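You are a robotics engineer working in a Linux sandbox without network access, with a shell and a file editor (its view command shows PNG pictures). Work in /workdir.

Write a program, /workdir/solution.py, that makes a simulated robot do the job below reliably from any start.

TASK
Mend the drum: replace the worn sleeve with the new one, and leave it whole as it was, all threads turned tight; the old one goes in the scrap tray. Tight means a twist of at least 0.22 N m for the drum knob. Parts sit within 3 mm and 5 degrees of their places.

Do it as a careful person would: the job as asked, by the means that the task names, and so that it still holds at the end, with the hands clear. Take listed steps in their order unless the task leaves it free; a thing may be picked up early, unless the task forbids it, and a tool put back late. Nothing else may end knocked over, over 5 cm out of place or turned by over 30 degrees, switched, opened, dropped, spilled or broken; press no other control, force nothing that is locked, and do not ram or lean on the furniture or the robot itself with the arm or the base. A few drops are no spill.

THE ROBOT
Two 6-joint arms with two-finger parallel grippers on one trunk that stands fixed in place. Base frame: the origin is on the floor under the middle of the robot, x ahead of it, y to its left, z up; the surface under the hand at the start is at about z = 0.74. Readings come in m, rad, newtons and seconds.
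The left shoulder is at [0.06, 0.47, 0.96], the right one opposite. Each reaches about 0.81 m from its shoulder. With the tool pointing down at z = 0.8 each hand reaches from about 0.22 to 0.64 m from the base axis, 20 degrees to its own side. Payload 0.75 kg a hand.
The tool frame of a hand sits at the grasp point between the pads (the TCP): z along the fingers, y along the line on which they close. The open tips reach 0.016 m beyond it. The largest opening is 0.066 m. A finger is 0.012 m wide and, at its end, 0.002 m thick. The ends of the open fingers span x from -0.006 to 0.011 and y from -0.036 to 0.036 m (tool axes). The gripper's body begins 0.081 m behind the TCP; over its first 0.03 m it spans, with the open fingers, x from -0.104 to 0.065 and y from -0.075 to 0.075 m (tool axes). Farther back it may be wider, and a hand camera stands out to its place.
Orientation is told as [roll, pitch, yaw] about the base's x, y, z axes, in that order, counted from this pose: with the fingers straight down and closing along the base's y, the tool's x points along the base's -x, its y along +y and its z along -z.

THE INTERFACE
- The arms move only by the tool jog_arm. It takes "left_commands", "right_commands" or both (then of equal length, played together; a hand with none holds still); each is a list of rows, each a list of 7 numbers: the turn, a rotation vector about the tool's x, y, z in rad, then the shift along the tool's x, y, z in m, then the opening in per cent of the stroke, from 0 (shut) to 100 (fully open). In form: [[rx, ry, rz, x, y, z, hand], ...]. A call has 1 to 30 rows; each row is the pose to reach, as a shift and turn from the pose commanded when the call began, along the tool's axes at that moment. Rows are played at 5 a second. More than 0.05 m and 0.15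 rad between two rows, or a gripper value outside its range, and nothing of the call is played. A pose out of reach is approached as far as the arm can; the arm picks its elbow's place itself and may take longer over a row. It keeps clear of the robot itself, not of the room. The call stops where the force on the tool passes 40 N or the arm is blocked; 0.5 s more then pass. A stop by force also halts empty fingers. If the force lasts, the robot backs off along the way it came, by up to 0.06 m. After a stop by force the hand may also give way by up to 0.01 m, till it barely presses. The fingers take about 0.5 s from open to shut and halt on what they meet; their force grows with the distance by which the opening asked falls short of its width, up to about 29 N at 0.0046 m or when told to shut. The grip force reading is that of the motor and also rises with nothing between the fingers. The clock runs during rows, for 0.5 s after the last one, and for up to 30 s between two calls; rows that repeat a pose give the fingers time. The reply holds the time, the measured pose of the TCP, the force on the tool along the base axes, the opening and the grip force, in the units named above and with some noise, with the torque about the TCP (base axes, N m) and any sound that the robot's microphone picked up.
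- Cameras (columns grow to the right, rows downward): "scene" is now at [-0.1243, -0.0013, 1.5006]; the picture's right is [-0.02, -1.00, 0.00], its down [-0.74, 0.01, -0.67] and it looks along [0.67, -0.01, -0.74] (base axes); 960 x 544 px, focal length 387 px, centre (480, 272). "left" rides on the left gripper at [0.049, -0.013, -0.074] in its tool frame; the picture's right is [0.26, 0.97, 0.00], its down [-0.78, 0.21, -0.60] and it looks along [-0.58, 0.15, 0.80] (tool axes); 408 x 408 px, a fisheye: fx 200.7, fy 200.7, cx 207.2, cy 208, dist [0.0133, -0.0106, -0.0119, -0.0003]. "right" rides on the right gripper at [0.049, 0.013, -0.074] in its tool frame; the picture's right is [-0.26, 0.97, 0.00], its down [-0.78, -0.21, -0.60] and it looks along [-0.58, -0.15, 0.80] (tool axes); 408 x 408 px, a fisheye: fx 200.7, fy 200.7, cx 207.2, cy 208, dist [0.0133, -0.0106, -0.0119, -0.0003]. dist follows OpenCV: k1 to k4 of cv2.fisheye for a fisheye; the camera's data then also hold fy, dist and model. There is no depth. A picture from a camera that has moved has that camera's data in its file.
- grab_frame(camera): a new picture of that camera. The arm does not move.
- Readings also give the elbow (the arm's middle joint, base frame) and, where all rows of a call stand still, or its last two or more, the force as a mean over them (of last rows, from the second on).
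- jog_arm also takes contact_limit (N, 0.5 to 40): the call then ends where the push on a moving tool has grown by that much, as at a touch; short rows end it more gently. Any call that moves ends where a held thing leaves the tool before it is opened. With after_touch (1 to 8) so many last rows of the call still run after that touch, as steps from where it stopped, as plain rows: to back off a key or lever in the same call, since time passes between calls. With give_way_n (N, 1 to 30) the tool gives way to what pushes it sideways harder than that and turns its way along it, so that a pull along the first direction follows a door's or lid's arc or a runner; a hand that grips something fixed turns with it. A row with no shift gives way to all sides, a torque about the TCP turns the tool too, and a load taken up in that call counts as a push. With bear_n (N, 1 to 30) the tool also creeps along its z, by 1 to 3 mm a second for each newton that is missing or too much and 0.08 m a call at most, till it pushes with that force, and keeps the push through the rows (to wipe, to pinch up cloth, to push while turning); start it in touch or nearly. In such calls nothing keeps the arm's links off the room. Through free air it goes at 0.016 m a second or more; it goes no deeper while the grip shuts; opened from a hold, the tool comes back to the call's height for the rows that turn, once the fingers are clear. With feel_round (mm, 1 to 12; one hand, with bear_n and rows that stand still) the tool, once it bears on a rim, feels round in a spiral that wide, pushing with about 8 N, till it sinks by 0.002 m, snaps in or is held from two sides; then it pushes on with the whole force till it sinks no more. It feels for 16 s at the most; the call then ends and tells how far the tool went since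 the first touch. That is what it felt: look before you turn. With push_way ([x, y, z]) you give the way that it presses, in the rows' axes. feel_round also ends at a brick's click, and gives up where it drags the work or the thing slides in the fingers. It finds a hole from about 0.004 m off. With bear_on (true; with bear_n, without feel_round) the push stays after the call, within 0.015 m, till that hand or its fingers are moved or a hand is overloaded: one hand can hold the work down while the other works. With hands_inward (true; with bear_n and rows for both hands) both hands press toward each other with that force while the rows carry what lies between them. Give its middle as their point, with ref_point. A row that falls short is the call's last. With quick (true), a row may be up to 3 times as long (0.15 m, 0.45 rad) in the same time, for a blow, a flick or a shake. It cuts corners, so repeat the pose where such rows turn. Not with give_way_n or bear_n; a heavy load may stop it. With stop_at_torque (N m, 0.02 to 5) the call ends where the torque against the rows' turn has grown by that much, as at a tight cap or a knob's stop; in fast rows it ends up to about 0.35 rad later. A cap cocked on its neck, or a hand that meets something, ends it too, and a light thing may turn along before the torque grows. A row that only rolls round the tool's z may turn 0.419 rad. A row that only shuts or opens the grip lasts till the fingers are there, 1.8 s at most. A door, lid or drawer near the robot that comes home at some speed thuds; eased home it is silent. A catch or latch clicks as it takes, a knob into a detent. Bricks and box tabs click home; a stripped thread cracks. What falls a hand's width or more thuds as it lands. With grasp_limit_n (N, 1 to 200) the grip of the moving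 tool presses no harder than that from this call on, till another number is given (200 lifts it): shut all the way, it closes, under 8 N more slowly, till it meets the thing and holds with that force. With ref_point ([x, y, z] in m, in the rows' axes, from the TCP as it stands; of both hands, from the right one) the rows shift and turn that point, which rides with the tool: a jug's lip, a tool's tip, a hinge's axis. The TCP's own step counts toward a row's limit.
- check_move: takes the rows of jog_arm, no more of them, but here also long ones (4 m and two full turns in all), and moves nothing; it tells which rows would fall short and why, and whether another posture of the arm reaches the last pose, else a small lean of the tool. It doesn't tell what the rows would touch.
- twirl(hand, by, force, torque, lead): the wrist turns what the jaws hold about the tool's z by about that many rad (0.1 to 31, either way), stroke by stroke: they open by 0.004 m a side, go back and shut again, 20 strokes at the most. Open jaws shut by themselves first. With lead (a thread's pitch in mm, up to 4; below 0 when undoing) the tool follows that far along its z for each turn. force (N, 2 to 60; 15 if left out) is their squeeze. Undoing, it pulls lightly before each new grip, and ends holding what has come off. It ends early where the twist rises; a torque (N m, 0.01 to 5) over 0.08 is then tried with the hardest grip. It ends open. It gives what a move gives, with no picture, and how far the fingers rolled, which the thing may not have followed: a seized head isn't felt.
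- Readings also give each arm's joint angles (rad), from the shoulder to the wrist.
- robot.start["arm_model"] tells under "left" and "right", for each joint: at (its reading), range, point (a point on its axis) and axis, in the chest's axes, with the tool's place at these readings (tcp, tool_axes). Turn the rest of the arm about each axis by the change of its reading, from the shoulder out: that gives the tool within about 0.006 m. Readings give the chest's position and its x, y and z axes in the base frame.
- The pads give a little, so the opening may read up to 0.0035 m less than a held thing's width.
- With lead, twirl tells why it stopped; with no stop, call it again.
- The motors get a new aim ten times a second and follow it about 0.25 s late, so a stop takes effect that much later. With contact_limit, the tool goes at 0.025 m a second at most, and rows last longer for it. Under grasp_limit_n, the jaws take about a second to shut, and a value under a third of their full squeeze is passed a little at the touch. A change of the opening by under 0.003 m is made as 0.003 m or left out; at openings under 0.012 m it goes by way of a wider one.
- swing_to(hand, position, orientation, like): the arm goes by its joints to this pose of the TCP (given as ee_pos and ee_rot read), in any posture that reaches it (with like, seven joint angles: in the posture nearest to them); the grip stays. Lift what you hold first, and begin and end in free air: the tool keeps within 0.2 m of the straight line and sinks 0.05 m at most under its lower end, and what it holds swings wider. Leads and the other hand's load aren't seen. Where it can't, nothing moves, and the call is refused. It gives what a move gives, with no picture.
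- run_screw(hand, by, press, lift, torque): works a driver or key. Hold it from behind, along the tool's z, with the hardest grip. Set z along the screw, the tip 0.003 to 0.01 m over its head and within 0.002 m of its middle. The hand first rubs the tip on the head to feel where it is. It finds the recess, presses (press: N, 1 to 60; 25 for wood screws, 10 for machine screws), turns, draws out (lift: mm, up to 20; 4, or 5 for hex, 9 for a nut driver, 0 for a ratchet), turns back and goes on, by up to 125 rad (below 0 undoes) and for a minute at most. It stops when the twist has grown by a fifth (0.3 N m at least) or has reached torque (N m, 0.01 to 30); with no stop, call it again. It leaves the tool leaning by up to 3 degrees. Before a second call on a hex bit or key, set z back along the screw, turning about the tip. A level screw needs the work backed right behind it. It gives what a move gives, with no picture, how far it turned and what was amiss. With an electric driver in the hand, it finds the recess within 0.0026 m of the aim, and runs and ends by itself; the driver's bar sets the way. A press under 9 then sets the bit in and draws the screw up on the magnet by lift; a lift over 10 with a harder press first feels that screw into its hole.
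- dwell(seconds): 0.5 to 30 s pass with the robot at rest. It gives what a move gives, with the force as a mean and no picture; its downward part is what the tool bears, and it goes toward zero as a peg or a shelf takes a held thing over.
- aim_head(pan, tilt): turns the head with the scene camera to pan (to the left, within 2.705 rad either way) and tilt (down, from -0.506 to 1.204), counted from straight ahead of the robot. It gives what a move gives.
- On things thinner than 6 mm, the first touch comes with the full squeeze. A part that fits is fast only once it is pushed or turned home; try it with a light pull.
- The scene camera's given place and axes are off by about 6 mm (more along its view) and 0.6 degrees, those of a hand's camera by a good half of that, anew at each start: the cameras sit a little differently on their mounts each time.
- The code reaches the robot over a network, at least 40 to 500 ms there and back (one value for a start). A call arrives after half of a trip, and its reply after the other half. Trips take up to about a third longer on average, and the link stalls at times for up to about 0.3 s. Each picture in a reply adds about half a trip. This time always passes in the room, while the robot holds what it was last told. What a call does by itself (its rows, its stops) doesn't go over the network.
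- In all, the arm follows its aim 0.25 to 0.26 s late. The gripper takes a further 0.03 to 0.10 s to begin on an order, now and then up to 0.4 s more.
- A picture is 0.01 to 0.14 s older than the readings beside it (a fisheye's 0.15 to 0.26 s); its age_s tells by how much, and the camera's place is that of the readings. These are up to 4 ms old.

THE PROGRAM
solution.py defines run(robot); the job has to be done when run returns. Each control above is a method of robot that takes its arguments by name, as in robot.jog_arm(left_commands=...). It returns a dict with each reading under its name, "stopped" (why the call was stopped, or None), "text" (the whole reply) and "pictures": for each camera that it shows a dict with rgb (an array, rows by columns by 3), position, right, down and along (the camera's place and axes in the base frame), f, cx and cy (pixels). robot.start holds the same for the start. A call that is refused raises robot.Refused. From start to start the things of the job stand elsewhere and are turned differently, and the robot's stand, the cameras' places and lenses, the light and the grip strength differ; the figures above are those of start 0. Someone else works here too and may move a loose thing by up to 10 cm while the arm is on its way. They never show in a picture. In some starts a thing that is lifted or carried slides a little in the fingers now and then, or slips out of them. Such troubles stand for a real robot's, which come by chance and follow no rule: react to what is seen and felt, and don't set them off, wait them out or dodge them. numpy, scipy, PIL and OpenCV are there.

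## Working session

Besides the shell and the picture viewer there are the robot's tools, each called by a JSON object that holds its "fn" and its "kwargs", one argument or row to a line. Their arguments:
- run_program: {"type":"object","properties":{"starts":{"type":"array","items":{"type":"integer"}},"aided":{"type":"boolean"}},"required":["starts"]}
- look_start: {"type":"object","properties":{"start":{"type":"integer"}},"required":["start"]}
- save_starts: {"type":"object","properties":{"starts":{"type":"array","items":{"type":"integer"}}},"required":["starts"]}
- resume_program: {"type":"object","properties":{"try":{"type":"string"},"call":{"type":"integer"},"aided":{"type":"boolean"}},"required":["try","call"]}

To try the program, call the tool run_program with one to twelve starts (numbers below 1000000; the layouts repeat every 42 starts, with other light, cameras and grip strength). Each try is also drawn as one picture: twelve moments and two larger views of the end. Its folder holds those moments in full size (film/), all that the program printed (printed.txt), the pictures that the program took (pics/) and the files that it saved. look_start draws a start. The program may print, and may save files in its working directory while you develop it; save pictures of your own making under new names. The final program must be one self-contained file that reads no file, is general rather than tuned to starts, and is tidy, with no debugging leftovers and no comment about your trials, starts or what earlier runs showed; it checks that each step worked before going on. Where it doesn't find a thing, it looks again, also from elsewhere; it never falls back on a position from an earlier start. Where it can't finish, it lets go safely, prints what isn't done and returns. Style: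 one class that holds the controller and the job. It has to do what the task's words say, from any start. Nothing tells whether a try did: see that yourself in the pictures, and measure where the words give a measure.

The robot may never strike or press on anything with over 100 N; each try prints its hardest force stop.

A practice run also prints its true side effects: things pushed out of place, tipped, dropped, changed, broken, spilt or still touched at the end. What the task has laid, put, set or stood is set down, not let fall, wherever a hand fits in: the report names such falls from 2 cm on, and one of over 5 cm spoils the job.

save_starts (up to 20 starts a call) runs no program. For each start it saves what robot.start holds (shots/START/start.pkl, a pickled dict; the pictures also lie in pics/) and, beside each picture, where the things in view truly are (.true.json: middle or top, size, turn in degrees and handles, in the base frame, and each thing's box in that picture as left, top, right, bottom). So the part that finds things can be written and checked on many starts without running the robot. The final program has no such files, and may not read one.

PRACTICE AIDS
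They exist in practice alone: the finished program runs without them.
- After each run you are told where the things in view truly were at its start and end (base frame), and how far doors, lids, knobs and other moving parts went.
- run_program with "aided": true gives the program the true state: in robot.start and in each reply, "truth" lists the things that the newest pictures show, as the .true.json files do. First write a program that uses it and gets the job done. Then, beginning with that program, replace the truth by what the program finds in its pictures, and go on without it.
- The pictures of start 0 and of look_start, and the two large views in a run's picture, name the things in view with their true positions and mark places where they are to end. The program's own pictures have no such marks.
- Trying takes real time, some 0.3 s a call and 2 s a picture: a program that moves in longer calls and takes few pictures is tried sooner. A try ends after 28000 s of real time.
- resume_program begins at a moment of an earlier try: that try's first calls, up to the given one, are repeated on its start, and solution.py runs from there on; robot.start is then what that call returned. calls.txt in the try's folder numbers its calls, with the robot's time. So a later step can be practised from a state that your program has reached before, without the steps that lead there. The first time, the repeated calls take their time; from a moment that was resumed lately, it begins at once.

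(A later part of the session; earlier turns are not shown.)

```bash
cd /workdir && wc -l src/*.py && cat build.sh && cat src/0_head.py src/1_kin.py
```

```text
  138 src/0_head.py
   85 src/1_kin.py
  124 src/2_motion.py
  235 src/3_vision.py
  131 src/4_plan.py
  318 src/5_job.py
   46 src/9_dev.py
 1077 total
#!/bin/bash
cd /workdir
if [ "$1" = final ]; then (cat src/[0-8]_*.py | grep -v '#DEV'; printf '\n\ndef run(robot):\n    DrumMender(robot).mend()\n') > solution.py; else cat src/[0-9]_*.py > solution.py; fi
python -m py_compile solution.py && wc -l solution.py
"""Replace the worn sleeve of a sanding drum that stands on its setting post."""
from types import SimpleNamespace as Bag

import cv2
import numpy as np
from scipy.spatial.transform import Rotation

UP = np.array([0.0, 0.0, 1.0])
FLAT = np.array([1.0, 1.0, 0.0])
DOWN = np.diag([-1.0, 1.0, -1.0])       # the tool's axes with the fingers straight down
JOINTS = [0, 1, 3, 4, 5, 6]             # the readings that belong to real joints
STROKE = 0.066
MAT_Z = 0.75
MAT_HALF = np.array([0.1627, 0.338])
TRAVEL_Z = MAT_Z + 0.19                 # from here on a held part clears the post
SPINDLE_Z = MAT_Z + 0.132
TRAY_FLOOR = 0.004
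PITCH = 0.0015
THREAD = 0.0095                         # how far the knob rises till it is free
TIGHT = 0.47                            # the twist to read, in N m: the 0.22 asked for, the wrist's friction and a margin
LEANS = (0.0, 0.15, 0.3, 0.45, 0.6, 0.75, 0.9)

# Points on the open fingers and on the gripper's body, in the tool's frame.
HAND = np.array([[x, side * y, z] for side in (-1, 1) for x in (-0.015, 0.015)
                 for y, z in ((0.036, 0.016), (0.047, -0.01), (0.06, -0.04))]
                + [[x, y, -0.075] for x in np.linspace(-0.104, 0.07, 7) for y in np.linspace(-0.075, 0.075, 5)])

# Middle and half range of each colour as (ln R/G, ln B/G, ln G), counted from the mat's colour.
TINTS = {
    "mat": ((0.0, 0.0, -0.2), (0.08, 0.08, 0.9)),
    "grey": ((0.1, 0.13, 0.1), (0.08, 0.07, 0.8)),
    "dark": ((0.15, 0.11, -0.9), (0.11, 0.11, 0.7)),
    "yellow": ((0.27, -0.52, 0.0), (0.28, 0.42, 1.1)),
    "red": ((0.72, -0.1, -0.9), (0.36, 0.2, 1.4)),
    "blue": ((-0.19, 0.42, -0.6), (0.2, 0.2, 1.3)),
    "tan": ((0.25, -0.14, -0.35), (0.13, 0.15, 1.0)),
}


def turn(vector):
    return Rotation.from_rotvec(vector).as_matrix()


def turn_of(matrix):
    return Rotation.from_matrix(matrix).as_rotvec()


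def unit(v):
    return v / (np.linalg.norm(v, axis=-1, keepdims=True) + 1e-12)


def size(v):
    return np.linalg.norm(v, axis=-1)


def wrap(angle, period=2 * np.pi):
    return (angle + period / 2) % period - period / 2


def grid(*ticks):
    return np.stack(np.meshgrid(*ticks), -1).reshape(-1, len(ticks))


def ring(radius, z, count=48, lobes=0.0):
    angle = np.arange(count) * 2 * np.pi / count
    radius = radius + lobes * np.cos(6 * angle)
    return np.c_[radius * np.cos(angle), radius * np.sin(angle), np.full(count, z)]


def oblong(half, z, step):
    corners = np.c_[np.array([[1, 1], [-1, 1], [-1, -1], [1, -1], [1, 1]]) * half, np.full(5, z)]
    return np.vstack([np.linspace(a, b, int(size(b - a) / step), endpoint=False) for a, b in zip(corners, corners[1:])])


def outline(*loops):
    """Edges from loops of (points, face, tint); face is 1 for a top edge, -1 for a bottom edge, 0 if always seen."""
    along = np.vstack([unit(np.roll(points, -1, 0) - np.roll(points, 1, 0)) for points, _, _ in loops])
    return Bag(points=np.vstack([points for points, _, _ in loops]), along=along, wall=np.cross(along, UP),
               face=np.array([face * UP for points, face, _ in loops for _ in points]),
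               tint=np.array([TINTS[tint] for points, _, tint in loops for _ in points]))


def likeness(tint, colours):
    middle, span = np.moveaxis(np.float32(tint), -2, 0)
    return 1 / (1 + np.square(np.square((colours - middle) / span)).sum(-1))


def sleeve(name, tint, seat):
    loops = [(ring(0.0258, face * 0.019), face, tint) for face in (1, -1)]
    loops += [(ring(0.0239, face * 0.019, 36)[::-1], face, tint) for face in (1, -1)]
    skin = np.vstack([ring(0.024, z, 14) for z in (-0.017, 0, 0.017)])
    return Bag(name=name, edges=outline(*loops), patches=[(skin, tint)], radius=0.0255, half=0.019, period=0,
               seat=seat, entry=0.128, pinch=0.002, width=0.049)


def make_things():
    """Shapes of the things, about their middles.

    seat: height of the middle over the mat when on the post; entry: that height where it first meets the post;
    pinch: how far over the middle the pads take it; width: the opening then; period: the turn that repeats it.
    """
    knob = outline((ring(0.0187, 0.0115, 72, 0.0023), 1, "dark"), (ring(0.0187, 0.0, 72, 0.0023), -1, "dark"),
                   (ring(0.0076, 0.0127, 36), 0, "yellow"))
    return [
        Bag(name="post", edges=outline((ring(0.0618, 0.0, 72), 0, "grey")), radius=0.062, half=0.01, period=0,
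            patches=[(ring(0.057, 0.001, 24), "grey"), (ring(0.018, 0.1, 12), "dark")]),
        Bag(name="scrap tray", edges=outline((oblong((0.06, 0.05), 0.014, 0.006), 0, "grey")),
            patches=[(np.vstack([oblong((0.056, 0.046), 0.014, 0.014), ring(0.02, 0.014, 8)]), "grey")],
            radius=0.078, half=0.014, period=np.pi),
        Bag(name="knob", edges=knob, radius=0.021, half=0.0115, period=np.pi / 3,
            patches=[(ring(0.017, 0.01, 24, 0.0023), "dark"), (ring(0.004, 0.0127, 6), "yellow")],
            seat=0.1305, entry=0.1435, pinch=0.001, width=0.0353),
        Bag(name="flange", edges=outline((ring(0.0271, 0.005), 0, "grey"), (ring(0.0065, 0.005, 16)[::-1], 0, "grey")),
            patches=[(np.vstack([ring(0.0245, 0.005, 20), ring(0.014, 0.005, 8)]), "grey")],
            radius=0.027, half=0.005, period=0, seat=0.114, entry=0.137, pinch=0.0025, width=0.0525),
        sleeve("blue sleeve", "blue", 0.089),
        sleeve("worn sleeve", "tan", 0.051),
        sleeve("new sleeve", "red", 0.051),
    ]


class DrumMender:
    """The controller and the job. Places are kept in a frame that is tied to the green mat."""

    def __init__(self, robot):
        self.robot = robot
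        self.arms = [self.make_arm(name) for name in ("left", "right")]
        self.take(robot.start)
        for arm in self.arms:
            arm.aim = arm.q - self.slack(arm, arm.q)[0]
        self.mat = Bag(edges=outline((oblong(MAT_HALF, 0.0, 0.011), 0, "mat")), period=np.pi)
        self.things = make_things()
        self.post, self.tray, self.knob, self.flange, self.blue, self.worn, self.new = self.things
        for thing in self.things:
            thing.p, thing.R, thing.place = None, np.eye(3), "mat"
        for thing in (self.knob, self.flange, self.blue, self.worn):
            thing.place = "post"

    # ------------------------------------------------------------------ the arms' model

    def make_arm(self, name):
        model = self.robot.start["arm_model"][name]
        chest = np.array(self.robot.start["chest position"])
        points, tcp = np.array(model["point"])[JOINTS] + chest, np.array(model["tcp"]) + chest
        spread = np.r_[[0.012] * 3, 0.005, 0.005, 0.02, [0.02] * 3, [0.05] * 3, 0.03, 0.03]
        return Bag(name=name, at=np.array(model["at"])[JOINTS], limits=np.array(model["range"])[JOINTS],
                   points=points, axes=unit(np.array(model["axis"])[JOINTS]), tcp=tcp,
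                   tool=turn(turn_of(np.array(model["tool_axes"]).T)), hand=size(tcp - points[4]),
                   span=size(points[2] - points[1]) + size(points[4] - points[2]),
                   bias=np.zeros(len(spread)), doubt=np.diag(spread ** 2), play=np.zeros(6),
                   reserve=0.033, opening=100.0, load=None, parked=False)

    @staticmethod
    def forward(arm, q):
        """The tool's place and axes, the Jacobian and the joints' places."""
        R, t, axes, points = np.eye(3), np.zeros(3), [], []
        for Q, axis, point in zip(turn(arm.axes * (q - arm.at)[:, None]), arm.axes, arm.points):
            axes.append(R @ axis)
            points.append(R @ point + t)
            R, t = R @ Q, t + R @ (point - Q @ point)
        p = R @ arm.tcp + t
        return p, R @ arm.tool, np.c_[np.cross(axes, p - np.array(points)), axes].T, points

    def inverse(self, arm, p, R, q):
        for _ in range(40):
            p0, R0, J, _ = self.forward(arm, q)
            miss = np.r_[p - p0, turn_of(R @ R0.T)]
            if np.abs(miss).max() < 2e-5:
                break
            step = np.linalg.solve(J.T @ J + 1e-5 * np.eye(6), J.T @ miss)
            q = np.clip(q + step * min(1.0, 0.3 / np.abs(step).max()), *arm.limits.T)
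        return q

    def levers(self, arm, q):
        """How far the hand's weight hangs out from the shoulder and from the elbow."""
        p, _, _, points = self.forward(arm, q)
        return size(((p + points[4]) / 2 - points[1:3]) * FLAT)

    @staticmethod
    def stand_basis(p):
        basis = np.eye(6)
        basis[:3, 3:] = np.cross(np.eye(3), p - [0.4, 0.1, MAT_Z]).T
        return basis

    def error_basis(self, arm, q):
        """How the stand's offset, the joints' offsets and their sag move the true tool away from the read one."""
        p, _, J, _ = self.forward(arm, q)
        return np.c_[self.stand_basis(p), J, J[:, 1:3] * self.levers(arm, q)]

    def slack(self, arm, q):
        """Middle and half width of the band in which friction lets each joint rest off its aim."""
        lever = self.levers(arm, q)[0]
        return (np.array([0, 0.051 * lever, 0.006, 0, 0.001, 0]),
                np.array([0.004, 0.045 * lever, 0.007, 0.003, 0.004, 0.003]))

    def pose(self, arm):
        """Where the tool truly is."""
        error = self.error_basis(arm, arm.q) @ arm.bias + arm.play
        return arm.read[0] + error[:3], turn(error[3:]) @ arm.read[1]

    def joints_for(self, arm, p, R, q):
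        for _ in range(2):
            error = self.error_basis(arm, q) @ arm.bias + arm.play
            read = p - error[:3], turn(-error[3:]) @ R
            stretch = read[0] - arm.hand * read[1][:, 2] - arm.points[1]
            q = self.inverse(arm, read[0] - unit(stretch) * max(size(stretch) - arm.span + 0.002, 0), read[1], q)
        return q

    def overreach(self, arm, p, R):
        """By how much a pose lies beyond easy reach. In a nearly straight arm, friction reads as a large force."""
        shoulder = arm.points[1] + self.stand_basis(arm.points[1])[:3] @ arm.bias[:6]
        return size(p - arm.hand * R[:, 2] - shoulder) - arm.span + arm.reserve

    def take(self, reply):
        for arm in self.arms:
            arm.read = (np.array(reply[arm.name + "_ee_pos"]),
                        Rotation.from_euler("xyz", reply[arm.name + "_ee_rot"]).as_matrix() @ DOWN)
            q = np.array(reply[arm.name + "_joint angles"])[JOINTS]
            arm.q = np.clip(self.inverse(arm, *arm.read, q), q - 0.003, q + 0.003)
            arm.width = reply[arm.name + "_width"]
            arm.push = reply[arm.name + "_wrist_force"][2]
            arm.twist = reply[arm.name + "_torque"][2]
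```

```bash
cd /workdir && cat src/2_motion.py
```

```text
    # ------------------------------------------------------------------ motion

    def play(self, arm, rows, aims, **options):
        """Play rows, which stand for these joint aims; False if they were stopped."""
        rows = [[*map(float, row), arm.opening] for row in rows]
        reply = self.robot.jog_arm(**{arm.name + "_commands": rows}, **options)
        self.take(reply)
        if not reply["stopped"]:
            arm.aim = aims[-1]
        elif "measured" in reply["stopped"]:
            arm.aim = arm.q
        else:
            way = np.vstack([np.linspace(a, b, 100) for a, b in zip([arm.aim, *aims], aims)])
            arm.aim = way[size(way + self.slack(arm, arm.q)[0] - arm.q).argmin()]
        self.heard(arm, reply)  #DEV
        if arm.load and ("left the tool" in (reply["stopped"] or "") or arm.width < arm.load.width - 0.012):
            thing, arm.load = arm.load, None
            thing.place = "lost"
            raise LookupError(f"the {thing.name} slipped out of the fingers")
        return not reply["stopped"]

    def send(self, arm, aims, **options):
        p0, R0 = self.forward(arm, arm.aim)[:2]
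        poses = [self.forward(arm, aim)[:2] for aim in aims]
        return self.play(arm, [np.r_[turn_of(R0.T @ R), R0.T @ (p - p0)] for p, R in poses], aims, **options)

    def follow(self, arm, poses, free=True, **options):
        """Go through true poses. Each joint is aimed ahead by its sag and its friction."""
        q = arm.q
        lead = arm.aim + self.slack(arm, q)[0] - q
        aims, run = [], np.zeros(6)
        for p, R in poses:
            last, q = q, self.joints_for(arm, p, R, q)
            sag, band = self.slack(arm, q)
            run = np.where(run * (q - last) >= 0, run, 0) + q - last
            wanted = np.where(np.abs(run) > 0.001, np.sign(run) * band, np.clip(lead, -band, band))
            lead = lead + np.clip(wanted - lead, -0.03, 0.03)
            if np.abs(wanted - lead).max() > 1e-6:
                aims.append(last + lead - sag)
                lead = lead + np.clip(wanted - lead, -0.03, 0.03)
            aims.append(q + lead - sag)
        for first in range(0, len(aims), 24):
            if not self.send(arm, aims[first:first + 24], **options):
                return False
        if free:
            arm.aim = np.where(np.abs(run) > 0.001, (arm.aim + arm.q + lead - sag) / 2, arm.aim)
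        return True

    @staticmethod
    def line(start, end, step):
        shift, spin = end[0] - start[0], turn_of(end[1] @ start[1].T)
        count = int(max(size(shift) / step, size(spin) / 0.09)) + 1
        return [(start[0] + shift * k, turn(spin * k) @ start[1]) for k in np.arange(1, count + 1) / count]

    def move(self, arm, p, R, step=0.01, **options):
        return self.follow(arm, self.line(self.pose(arm), (p, R), step), **options)

    def nudge(self, arm, rise):
        """Pull up or press down from where the tool is; returns how far it rose."""
        p, R = self.pose(arm)
        self.move(arm, p + UP * rise, R, step=0.004, free=False)
        return self.pose(arm)[0][2] - p[2]

    def settle(self, arm, p, R, within=0.001):
        for _ in range(5):
            miss = self.pose(arm)[0] - p
            if size(miss[:2]) < within and abs(miss[2]) < 0.0015 and size(turn_of(R @ self.pose(arm)[1].T)) < 0.02:
                break
            self.move(arm, p, R)
        if size(self.pose(arm)[0] - p) > 0.006:
            raise LookupError("the hand did not get to its place")

    def travel(self, arm, p, R):
        """Go to a pose, or as near as the arm reaches, passing over everything on the mat."""
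        for other in self.arms:
            if other is not arm and not other.parked:
                self.park(other)
        arm.parked = False
        self.fly(arm, p, R)

    def fly(self, arm, p, R):
        def in_reach(p, R):
            while self.overreach(arm, p, R) > 0:
                p = p - 0.002 * unit((p - arm.points[1]) * FLAT)
            return p, R

        for _ in range(3):
            p0, R0 = self.pose(arm)
            stops = [(p, R)]
            if size((in_reach(p, R)[0] - p0) * FLAT) > 0.025 or size(turn_of(R @ R0.T)) > 0.4:
                a, b = (np.maximum(end, [-1, -1, TRAVEL_Z]) for end in (p0, p))
                roll = (self.roll_of(arm, p0, R0) + self.roll_of(arm, p, R)) / 2
                halfway = turn(UP * (roll - self.roll_of(arm, (a + b) / 2, R))) @ R
                stops = [(a, R0), ((a + b) / 2, halfway), (b, R), (p, R)]
            poses = [(p0, R0)]
            for stop in stops:
                poses += self.line(poses[-1], in_reach(*stop), 0.025)
            if self.follow(arm, poses[1:]):
                return
        raise RuntimeError(f"the {arm.name} arm is blocked")

    def park(self, arm):
        p = arm.points[1] + [0.27, 0, 0.12]
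        self.fly(arm, p, self.attitude(arm, p))
        arm.parked = True

    def grip(self, arm, width, **options):
        arm.opening = float(np.clip(100 * width / STROKE, 0, 100))
        self.play(arm, [np.zeros(6)], [arm.aim], **options)

    def release(self, arm, width=STROKE):
        arm.load = None
        self.grip(arm, width)

    @staticmethod
    def attitude(arm, p, roll=0.0, lean=0.0):
        """The tool pointing down at p, rolled from the way out from the shoulder and leaning away from its camera."""
        x, y, _ = p - arm.points[1]
        return turn(UP * (np.arctan2(y, x) + roll)) @ turn([0, -lean, 0]) @ DOWN

    def roll_of(self, arm, p, R):
        x, y, _ = R[:, 1] @ self.attitude(arm, p)
        return np.arctan2(x, y)
```

```bash
cd /workdir && cat src/3_vision.py
```

```text
    # ------------------------------------------------------------------ pictures

    def snap(self, camera):
        pic = self.robot.grab_frame(camera=camera)["pictures"][camera]
        return Bag(rgb=cv2.GaussianBlur(np.float32(pic["rgb"]) / 255, (0, 0), 0.6), p=np.array(pic["position"]),
                   R=turn(turn_of(np.array([pic["right"], pic["down"], pic["along"]]).T)),
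                   f=pic["f"], centre=np.array([pic["cx"], pic["cy"]]), mat_colour=np.zeros(3, np.float32),
                   dist=np.r_[pic["dist"][::-1], 1] if "dist" in pic else None)

    @staticmethod
    def project(view, points, eye=None):
        p, R = eye or (view.p, view.R)
        x, y, z = np.moveaxis((points - p) @ R, -1, 0)
        if view.dist is None:
            scale = view.f / np.maximum(z, 1e-3)
        else:
            r = np.hypot(x, y) + 1e-12
            angle = np.arctan2(r, z)
            scale = view.f * angle * np.polyval(view.dist, np.minimum(angle, 1.25) ** 2) / r
        return np.stack([x * scale, y * scale], -1) + view.centre

    @staticmethod
    def sample(view, uv):
        flat = np.float32(uv).reshape(len(uv), -1, 2)
        return cv2.remap(view.rgb, flat, None, cv2.INTER_LINEAR).reshape(*uv.shape[:-1], 3)

    @staticmethod
    def colours(view, rgb):
        return np.log(rgb + 0.02) @ np.float32([[1, 0, 0], [-1, -1, 1], [0, 1, 0]]) - view.mat_colour

    def colours_at(self, view, points):
        return self.colours(view, self.sample(view, self.project(view, points)))

    @staticmethod
    def is_green(colours):
        red, blue, light = np.moveaxis(colours, -1, 0)
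        return (red + blue < -0.11) & (red < 0.03) & (blue < 0.12) & (light < -0.2) & (light > -2)

    def match(self, view, points, tint):
        return likeness(TINTS[tint], self.colours_at(view, points)).mean(-1)

    def fit(self, view, edges, eye_for, spread, reaches, weigh, start=0.0):
        """Lay edges on the picture. eye_for(x) is the camera's pose in their frame, spread the doubt about x.

        Each round seeks, up to its reach in pixels, the steps in colour that weigh(inside, outside) favours.
        """
        prior = np.linalg.inv(spread) if np.ndim(spread) == 2 else np.diag(np.asarray(spread) ** -2.0)
        x, each = np.zeros(len(prior)) + start, np.arange(len(edges.points))
        for reach in reaches:
            eye = eye_for(x)
            uv, ahead, beyond = (self.project(view, edges.points + 1e-4 * way, eye)
                                 for way in (0, edges.along, edges.wall + edges.face))
            normals = unit(ahead - uv) @ [[0, 1], [-1, 0]]
            normals *= np.sign((normals * (beyond - uv)).sum(1))[:, None]
            sight = eye[0] - edges.points
            shown = (edges.wall * sight).sum(1) * (edges.face * sight).sum(1) <= 0
            shown &= unit(-sight) @ eye[1][:, 2] > 0.5

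            t = np.arange(-reach - 2.5, reach + 2.51, 0.5)
            strip = self.sample(view, uv[:, None] + t[:, None] * normals[:, None])
            jump, colours = size(strip[:, 6:-4] - strip[:, 4:-6]), self.colours(view, strip)
            peak = np.pad((jump[:, 1:-1] >= jump[:, :-2]) & (jump[:, 1:-1] >= jump[:, 2:]), ((0, 0), (1, 1)))
            score = jump * peak * weigh(colours[:, :-10], colours[:, 10:])
            best = np.clip(score.argmax(1), 1, jump.shape[1] - 2)
            a, b, c = (jump[each, best + k] for k in (-1, 0, 1))
            found = shown & (score[each, best] > 0.008)
            offsets = np.where(found, t[best + 5] + 0.25 * (a - c) / np.minimum(a - 2 * b + c, -1e-6), 0)

            J = np.array([((self.project(view, edges.points, eye_for(x + nudge)) - uv) * normals).sum(1)
                          for nudge in np.eye(len(x)) * 1e-5]).T / 1e-5
            step = np.zeros(len(x))
            for scale in np.maximum(reach * np.array([0.6, 0.4, 0.25, 0.15, 0.15]), 0.4):
                weight = found / (1 + ((J @ step - offsets) / scale) ** 2) / 0.7 ** 2
                info = J.T @ (J * weight[:, None]) + prior
                step = np.linalg.solve(info, J.T @ (weight * offsets) - prior @ x)
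            x = x + step
        good = found & (np.abs(J @ step - offsets) < 1.0)
        self.last_fit = Bag(uv=uv[shown], hit=(uv + offsets[:, None] * normals)[good])  #DEV
        return Bag(x=x, doubt=np.linalg.inv(info), quality=good.sum() / max(shown.sum(), 0.3 * len(shown)))

    def calibrate_mount(self, arm):
        """Find how the camera sits on the hand from the outline of the open fingers."""
        view = self.snap(arm.name)
        p, R = arm.read[1].T @ (view.p - arm.read[0]), arm.read[1].T @ view.R
        finger = np.array([[13.8, 13.4, -10], [8.5, 2.3, 16], [8.4, 0, 16], [-1, 0, 16], [-17.7, 4.6, -30]]) / 1000
        stretches = (0, np.linspace(0, 0.85, 14)), (2, np.linspace(0.25, 0.75, 5)), (3, np.linspace(0.08, 1, 16))
        points, along = [], []
        for side in (-1, 1):
            corners = (finger + [0, arm.width / 2, 0]) * [1, side, 1]
            for k, shares in stretches:
                points += [corners[k] + share * (corners[k + 1] - corners[k]) for share in shares]
                along += [side * unit(corners[k + 1] - corners[k])] * len(shares)
        points, along = np.array(points), np.array(along)
        edges = Bag(points=points, along=along, wall=unit(np.cross(along, p - points)), face=0 * along)

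        def eye_for(x):
            return p + x[:3], turn(x[3:]) @ R

        result = self.fit(view, edges, eye_for, [0.003] * 3 + [0.006] * 3, (18, 14, 10, 7, 4, 3), lambda inside, outside: (
            (inside[..., 2] < np.minimum(-0.65, outside[..., 2] - 0.15)) * (1 - 0.8 * self.is_green(inside))))
        arm.mount = eye_for(result.x)
        self.note("mount", result.x * 1e3, result.quality)  #DEV
        return result.quality > 0.7

    def learn_mat_colour(self, view):
        spots = grid(np.linspace(-0.9, 0.9, 14), np.linspace(-0.9, 0.9, 28)) * MAT_HALF @ self.mat.R[:, :2].T
        colours = self.colours_at(view, self.mat.p + spots)
        green = self.is_green(colours)
        if green.sum() < 12:
            raise LookupError("the mat is out of sight")
        view.mat_colour = np.median(colours[green], 0)

    def fit_mat(self, view, camera_for, spread):
        """Correct the camera's pose, camera_for(x), by the mat's rim; x is a shift and a turn."""
        def eye_for(x):
            p, R = camera_for(x)
            return (p - self.mat.p) @ self.mat.R, self.mat.R.T @ R

        def contrast(x):
            view.p, view.R = camera_for(x)
            return self.match(view, inner, "mat") - self.match(view, outer, "mat")

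        inner, outer = (self.mat.p + oblong(MAT_HALF + margin, 0, 0.02) @ self.mat.R.T for margin in (-0.012, 0.012))
        start = np.zeros(6)
        view.p, view.R = camera_for(start)
        self.learn_mat_colour(view)
        if np.diag(spread)[3:].max() > 0.02 ** 2:
            start = max(grid(*[[0]] * 3, *[np.linspace(-0.12, 0.12, 9)] * 3), key=contrast)
        view.p, view.R = camera_for(start)
        sight = unit(self.mat.p + self.mat.edges.points @ self.mat.R.T - view.p)
        clear = np.ones(len(sight), bool)
        for thing in self.things:
            if thing.p is not None:
                clear &= size(np.cross(sight, thing.p - view.p)) > thing.radius + 0.02
        result = self.fit(view, self.mat.edges, eye_for, spread, (10, 6, 4, 3), lambda inside, outside: (
            clear[:, None] & (likeness(TINTS["mat"], inside) > 0.4) & (outside[..., 2] > inside[..., 2] + 0.2)), start)
        view.p, view.R = camera_for(result.x)
        view.fit = result  #DEV
        return result

    def look(self, arm):
        """A picture from the hand. What the mat's rim tells of the hand's true pose goes into the arm's model."""
        view = self.snap(arm.name)
        basis = self.error_basis(arm, arm.q)
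        expected = basis @ arm.bias
        spread = basis @ arm.doubt @ basis.T + np.diag(np.r_[[0.0007] * 3, [0.003] * 3] ** 2)

        def camera_for(x):
            R = turn((expected + x)[3:]) @ arm.read[1]
            return arm.read[0] + (expected + x)[:3] + R @ arm.mount[0], R @ arm.mount[1]

        result = self.fit_mat(view, camera_for, spread)
        gain = arm.doubt @ basis.T @ np.linalg.inv(spread)
        arm.bias = arm.bias + gain @ result.x
        arm.doubt = arm.doubt - gain @ (spread - result.doubt) @ gain.T
        arm.play = expected + result.x - basis @ arm.bias
        return view

    def survey(self):
        """A picture from the head."""
        view = self.snap("scene")
        p, R = view.p, view.R
        self.fit_mat(view, lambda x: (p + x[:3], turn(x[3:]) @ R), np.diag(np.repeat([0.008, 0.012], 3) ** 2))
        return view

    def find_mat(self):
        """Find the mat by its far edge and its ends, as the robot's stand may hide the near edge."""
        view = self.snap("scene")
        xs, ys = np.arange(0.05, 0.85, 0.002), np.arange(-0.75, 0.75, 0.002)
        spots = grid(xs, ys, [MAT_Z]).reshape(len(ys), len(xs), 3)
        green = self.is_green(cv2.blur(self.colours_at(view, spots), (3, 3)))
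        _, labels = cv2.connectedComponents(cv2.morphologyEx(np.uint8(green), cv2.MORPH_OPEN, np.ones((4, 4))))
        if not labels.any():
            return False
        patch = spots[labels == np.bincount(labels[labels > 0]).argmax()]
        R = min((turn(UP * yaw) for yaw in np.arange(-0.5, 0.5, 0.005)), key=lambda R: np.ptp(patch @ R[:, 1]))
        if abs(np.ptp(patch @ R[:, 1]) - 2 * MAT_HALF[1]) > 0.04:
            return False
        p = R @ ((patch @ R).max(0) - np.r_[MAT_HALF, 0])
        fit = self.refine(view, self.mat, p, R, [0.02, 0.02, 0, 0, 0, 0.05], weigh=lambda inside, outside: (
            self.is_green(inside) & (outside[..., 2] > inside[..., 2] + 0.25)))
        self.mat.p, self.mat.R = fit.p, fit.R
        return True

    def mat_margin(self, points):
        return (MAT_HALF - np.abs((points - self.mat.p) @ self.mat.R[:, :2])).min(-1)

    def search(self, view, thing, spots, R):
        """How well the picture suits the thing at each of these spots: its colours there, and others around it."""
        spots, patches = spots[:, None], thing.patches
        if thing is self.post:
            patches = patches + [(points + UP * (part.seat - thing.half), tint)
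                                 for part in self.things if part.place == "post" for points, tint in part.patches]
        scores = [self.match(view, spots + points @ R.T, tint) for points, tint in patches]
        sight = unit(spots - view.p)
        across = unit(np.cross(sight, view.R[:, 0]))
        halo = ring(np.hypot(thing.radius, thing.half) + 0.007, 0, 16)
        halo = spots + halo[:, :1] * across + halo[:, 1:2] * np.cross(sight, across)
        score = np.exp(np.log(np.add(scores, 0.05)).mean(0)) * (1 - 0.8 * self.match(view, halo, patches[0][1]))
        if thing is not self.post and self.post.p is not None:
            score *= size((spots[:, 0] - self.post.p) * FLAT) > thing.radius + 0.02
        return score * np.where(self.mat_margin(spots[:, 0]) > 0, 1, 0.7)

    def refine(self, view, thing, p, R, spread, reaches=(8, 4, 2.5), weigh=None):
        """Fit the thing's edges near a pose; spread is the doubt about its shift and turn."""
        def eye_for(x):
            axes = turn(x[3:]) @ R
            return (view.p - p - x[:3]) @ axes, axes.T @ view.R

        def by_tint(inside, outside):
            tint = thing.edges.tint[:, None]
            return (likeness(tint, inside) > 0.25) * (1.2 - likeness(tint, outside))

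        spread = np.maximum(np.multiply(spread, [1] * 5 + [thing.period > 0]), 1e-5)
        result = self.fit(view, thing.edges, eye_for, spread, reaches, weigh or by_tint)
        return Bag(p=p + result.x[:3], R=turn(result.x[3:]) @ R, quality=result.quality)

    def detect(self, view, thing, around, span):
        """The best fit of the upright thing within span of a place, at that place's height."""
        step = thing.radius / 6
        ticks = np.arange(-int(span / step), int(span / step) + 1) * step
        spots = around + grid(ticks, ticks, [0])
        turns = [turn(UP * yaw) for yaw in np.arange(0, max(thing.period - 0.1, 0.1), np.pi / 12)]
        scores = np.array([np.concatenate([self.search(view, thing, spots[k:k + 4000], R)
                                           for k in range(0, len(spots), 4000)]) for R in turns])
        fits = []
        for _ in range(3 + len(turns)):
            k, spot = np.unravel_index(scores.argmax(), scores.shape)
            if scores[k, spot] < 0.2:
                break
            fits.append(self.refine(view, thing, spots[spot], turns[k], [step, step, 0.003, 0, 0, 0.15]))
            fits[-1].score = scores[k, spot]
            scores[k, size(spots - spots[spot]) < thing.radius] = 0
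        return max((fit for fit in fits if fit.quality > 0.2), key=lambda fit: fit.quality + fit.score, default=None)
```

```bash
cd /workdir && cat src/4_plan.py
```

```text
    # ------------------------------------------------------------------ keeping track of the things

    def on_post(self, height):
        return self.post.p + UP * (height - self.post.half)

    def height(self, p):
        return (p - self.on_post(0))[2]

    def record(self, thing, fit):
        if thing is self.post:
            for part in self.things:
                if part.place == "post":
                    part.p = fit.p + UP * ((part.seat if part.p is None else self.height(part.p)) - thing.half)
        thing.p, thing.R = fit.p, fit.R

    def locate(self, view, thing):
        """Bring the place of a thing up to date; it may have been moved."""
        if thing.place == "post":
            self.locate(view, self.post)
            if thing is not self.knob:
                return
            fit = max((self.refine(view, thing, thing.p, turn(UP * yaw), [0.001, 0.001, 0.003, 0, 0, 0.15])
                       for yaw in np.arange(4) * np.pi / 12), key=lambda fit: fit.quality)
        else:
            p = thing.p * FLAT + UP * (MAT_Z + thing.half + TRAY_FLOOR * (thing.place == "tray"))
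            fit = self.refine(view, thing, p, thing.R, [0.004, 0.004, 0.002, 0, 0, 0.1])
            if thing is not self.post or fit.quality < 0.55:
                fit = self.detect(view, thing, p, 0.13) or fit
        self.seen(view, thing, fit)  #DEV
        if fit.quality < 0.4:
            raise LookupError(f"the {thing.name} is not where it was")
        self.record(thing, fit)

    def glance(self):
        """Note what has plainly been moved on the mat."""
        view = self.survey()
        for thing in self.things:
            if thing.place == "mat" and self.search(view, thing, thing.p[None], thing.R)[0] < 0.3:
                fit = self.detect(view, thing, thing.p, 0.13)
                if fit and min(fit.quality, fit.score) > 0.55:
                    self.record(thing, fit)
                    self.seen(view, thing, fit)  #DEV

    def take_stock(self):
        """Find all that stands on the mat with the head's camera."""
        for arm in self.arms:
            if not arm.parked:
                self.park(arm)
        view = self.survey()
        for thing in self.things:
            if thing.place in ("mat", "lost"):
                fit = self.detect(view, thing, self.mat.p + UP * thing.half, 0.4)
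                if fit:
                    self.record(thing, fit)
                    thing.place = "mat"
                    self.seen(view, thing, fit)  #DEV
                elif thing.p is None or thing.place == "lost":
                    raise RuntimeError(f"the {thing.name} is nowhere to be seen")

    def gauge(self, arm, view):
        """Measure how the held part sits in the fingers."""
        thing, (p, R) = arm.load, self.pose(arm)
        fit = self.refine(view, thing, p + R @ thing.held[0], R @ thing.held[1], [0.004] * 3 + [0.04] * 3, (12, 8, 4, 2.5))
        if fit.quality > 0.45:
            thing.held = R.T @ (fit.p - p), R.T @ fit.R
        thing.p = p + R @ thing.held[0]
        self.seen(view, thing, fit)  #DEV

    # ------------------------------------------------------------------ planning

    @staticmethod
    def grasp_point(thing, p, R):
        pad = np.array([0.0 if thing.period else 0.002, 0, 0.01])
        return p + UP * (thing.pinch + 0.006 * size(R[:2, 2])) - R @ pad

    def room_for(self, points, but):
        """The least gap between each of these points and what stands about."""
        gaps = [np.maximum(points[:, 0] - 0.18, points[:, 2] - 0.835)]
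        columns = [(t.p, t.radius, t.p[2] + t.half) for t in self.things if t.place == "mat" and t.name not in but]
        if "post" not in but:
            columns.append((self.post.p, 0.03, SPINDLE_Z + 0.012))
        for p, radius, top in columns:
            gaps.append(np.maximum(size((points - p) * FLAT) - radius, points[:, 2] - top))
        return np.min(gaps, 0)

    def approach(self, arm, thing, p, lean, snap=False):
        """Tool axes with which the arm can take or leave the thing at p, or None. snap: by the knob's flats."""
        at_post = size((p - self.post.p) * FLAT) < 0.01
        but = [t.name for t in self.things if t is thing or size((t.p - p) * FLAT) < 0.01]
        rolls = np.linspace(-2.4, 2.4, 17)
        if snap and thing.period:
            rolls = wrap(self.roll_of(arm, p, thing.R), thing.period) + np.arange(-2, 3) * thing.period
        for roll in sorted(rolls, key=abs):
            R = self.attitude(arm, p, roll, lean)
            tcp = self.grasp_point(thing, p, R)
            lift = SPINDLE_Z + 0.012 + thing.half - p[2] if at_post else 0.045
            if max(self.overreach(arm, tcp, R), self.overreach(arm, tcp + UP * lift, R)) < 0:
                if self.room_for(tcp + HAND @ R.T, but).min() > 0.01:
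                    return R
        return None

    def free_spots(self, thing, near):
        """Places on the mat with room for the thing and a hand, the nearest first."""
        spots = grid(*[np.arange(0.04 - half, half - 0.039, 0.02) for half in MAT_HALF], [thing.half])
        spots = self.mat.p + spots @ self.mat.R.T
        spots = spots[(self.room_for(spots, [thing.name]) > 0.06) & (size((spots - self.post.p) * FLAT) > 0.135)]
        return spots[np.argsort(size(spots - near))]

    def target(self, thing, goal):
        return self.on_post(thing.seat) if goal == "post" else self.tray.p * FLAT + UP * (MAT_Z + TRAY_FLOOR + thing.half)

    def plan(self, thing, goal):
        """The arm and lean for the thing's next trip, and the spot on the mat where that ends, if it does."""
        ways = [(arm, lean) for lean in LEANS for arm in sorted(self.arms, key=lambda arm: arm is not self.fitter)]
        takers = [(arm, lean) for arm, lean in ways if (thing.place != "post" or arm is self.fitter)
                  and self.approach(arm, thing, thing.p, lean, True) is not None]
        last = "tray" if goal == "tray" else "post"
        bringers = [(arm, lean) for arm, lean in ways if (last == "tray" or arm is self.fitter)
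                    and self.approach(arm, thing, self.target(thing, last), lean) is not None]
        bringers = [(arm, lean) for arm, lean in bringers if lean <= max(bringers[0][1], 0.65 if last == "tray" else 0.35)]
        for arm, lean in takers:
            if goal != "mat" and any(arm is other and lean == its_lean for other, its_lean in bringers):
                return arm, lean, None
        spots = self.free_spots(thing, self.post.p + [-0.03, 0.06 * np.sign(self.fitter.points[1][1]), 0])
        for pair in sorted(((a, b) for a in takers for b in bringers), key=lambda pair: pair[0][1] + pair[1][1]):
            for spot in spots:
                if all(self.overreach(arm, spot, self.attitude(arm, spot, 0, lean)) < -0.015
                       and self.approach(arm, thing, spot, lean) is not None for arm, lean in pair):
                    return *pair[0], spot
        raise RuntimeError(f"there is no way within reach for the {thing.name}")
```

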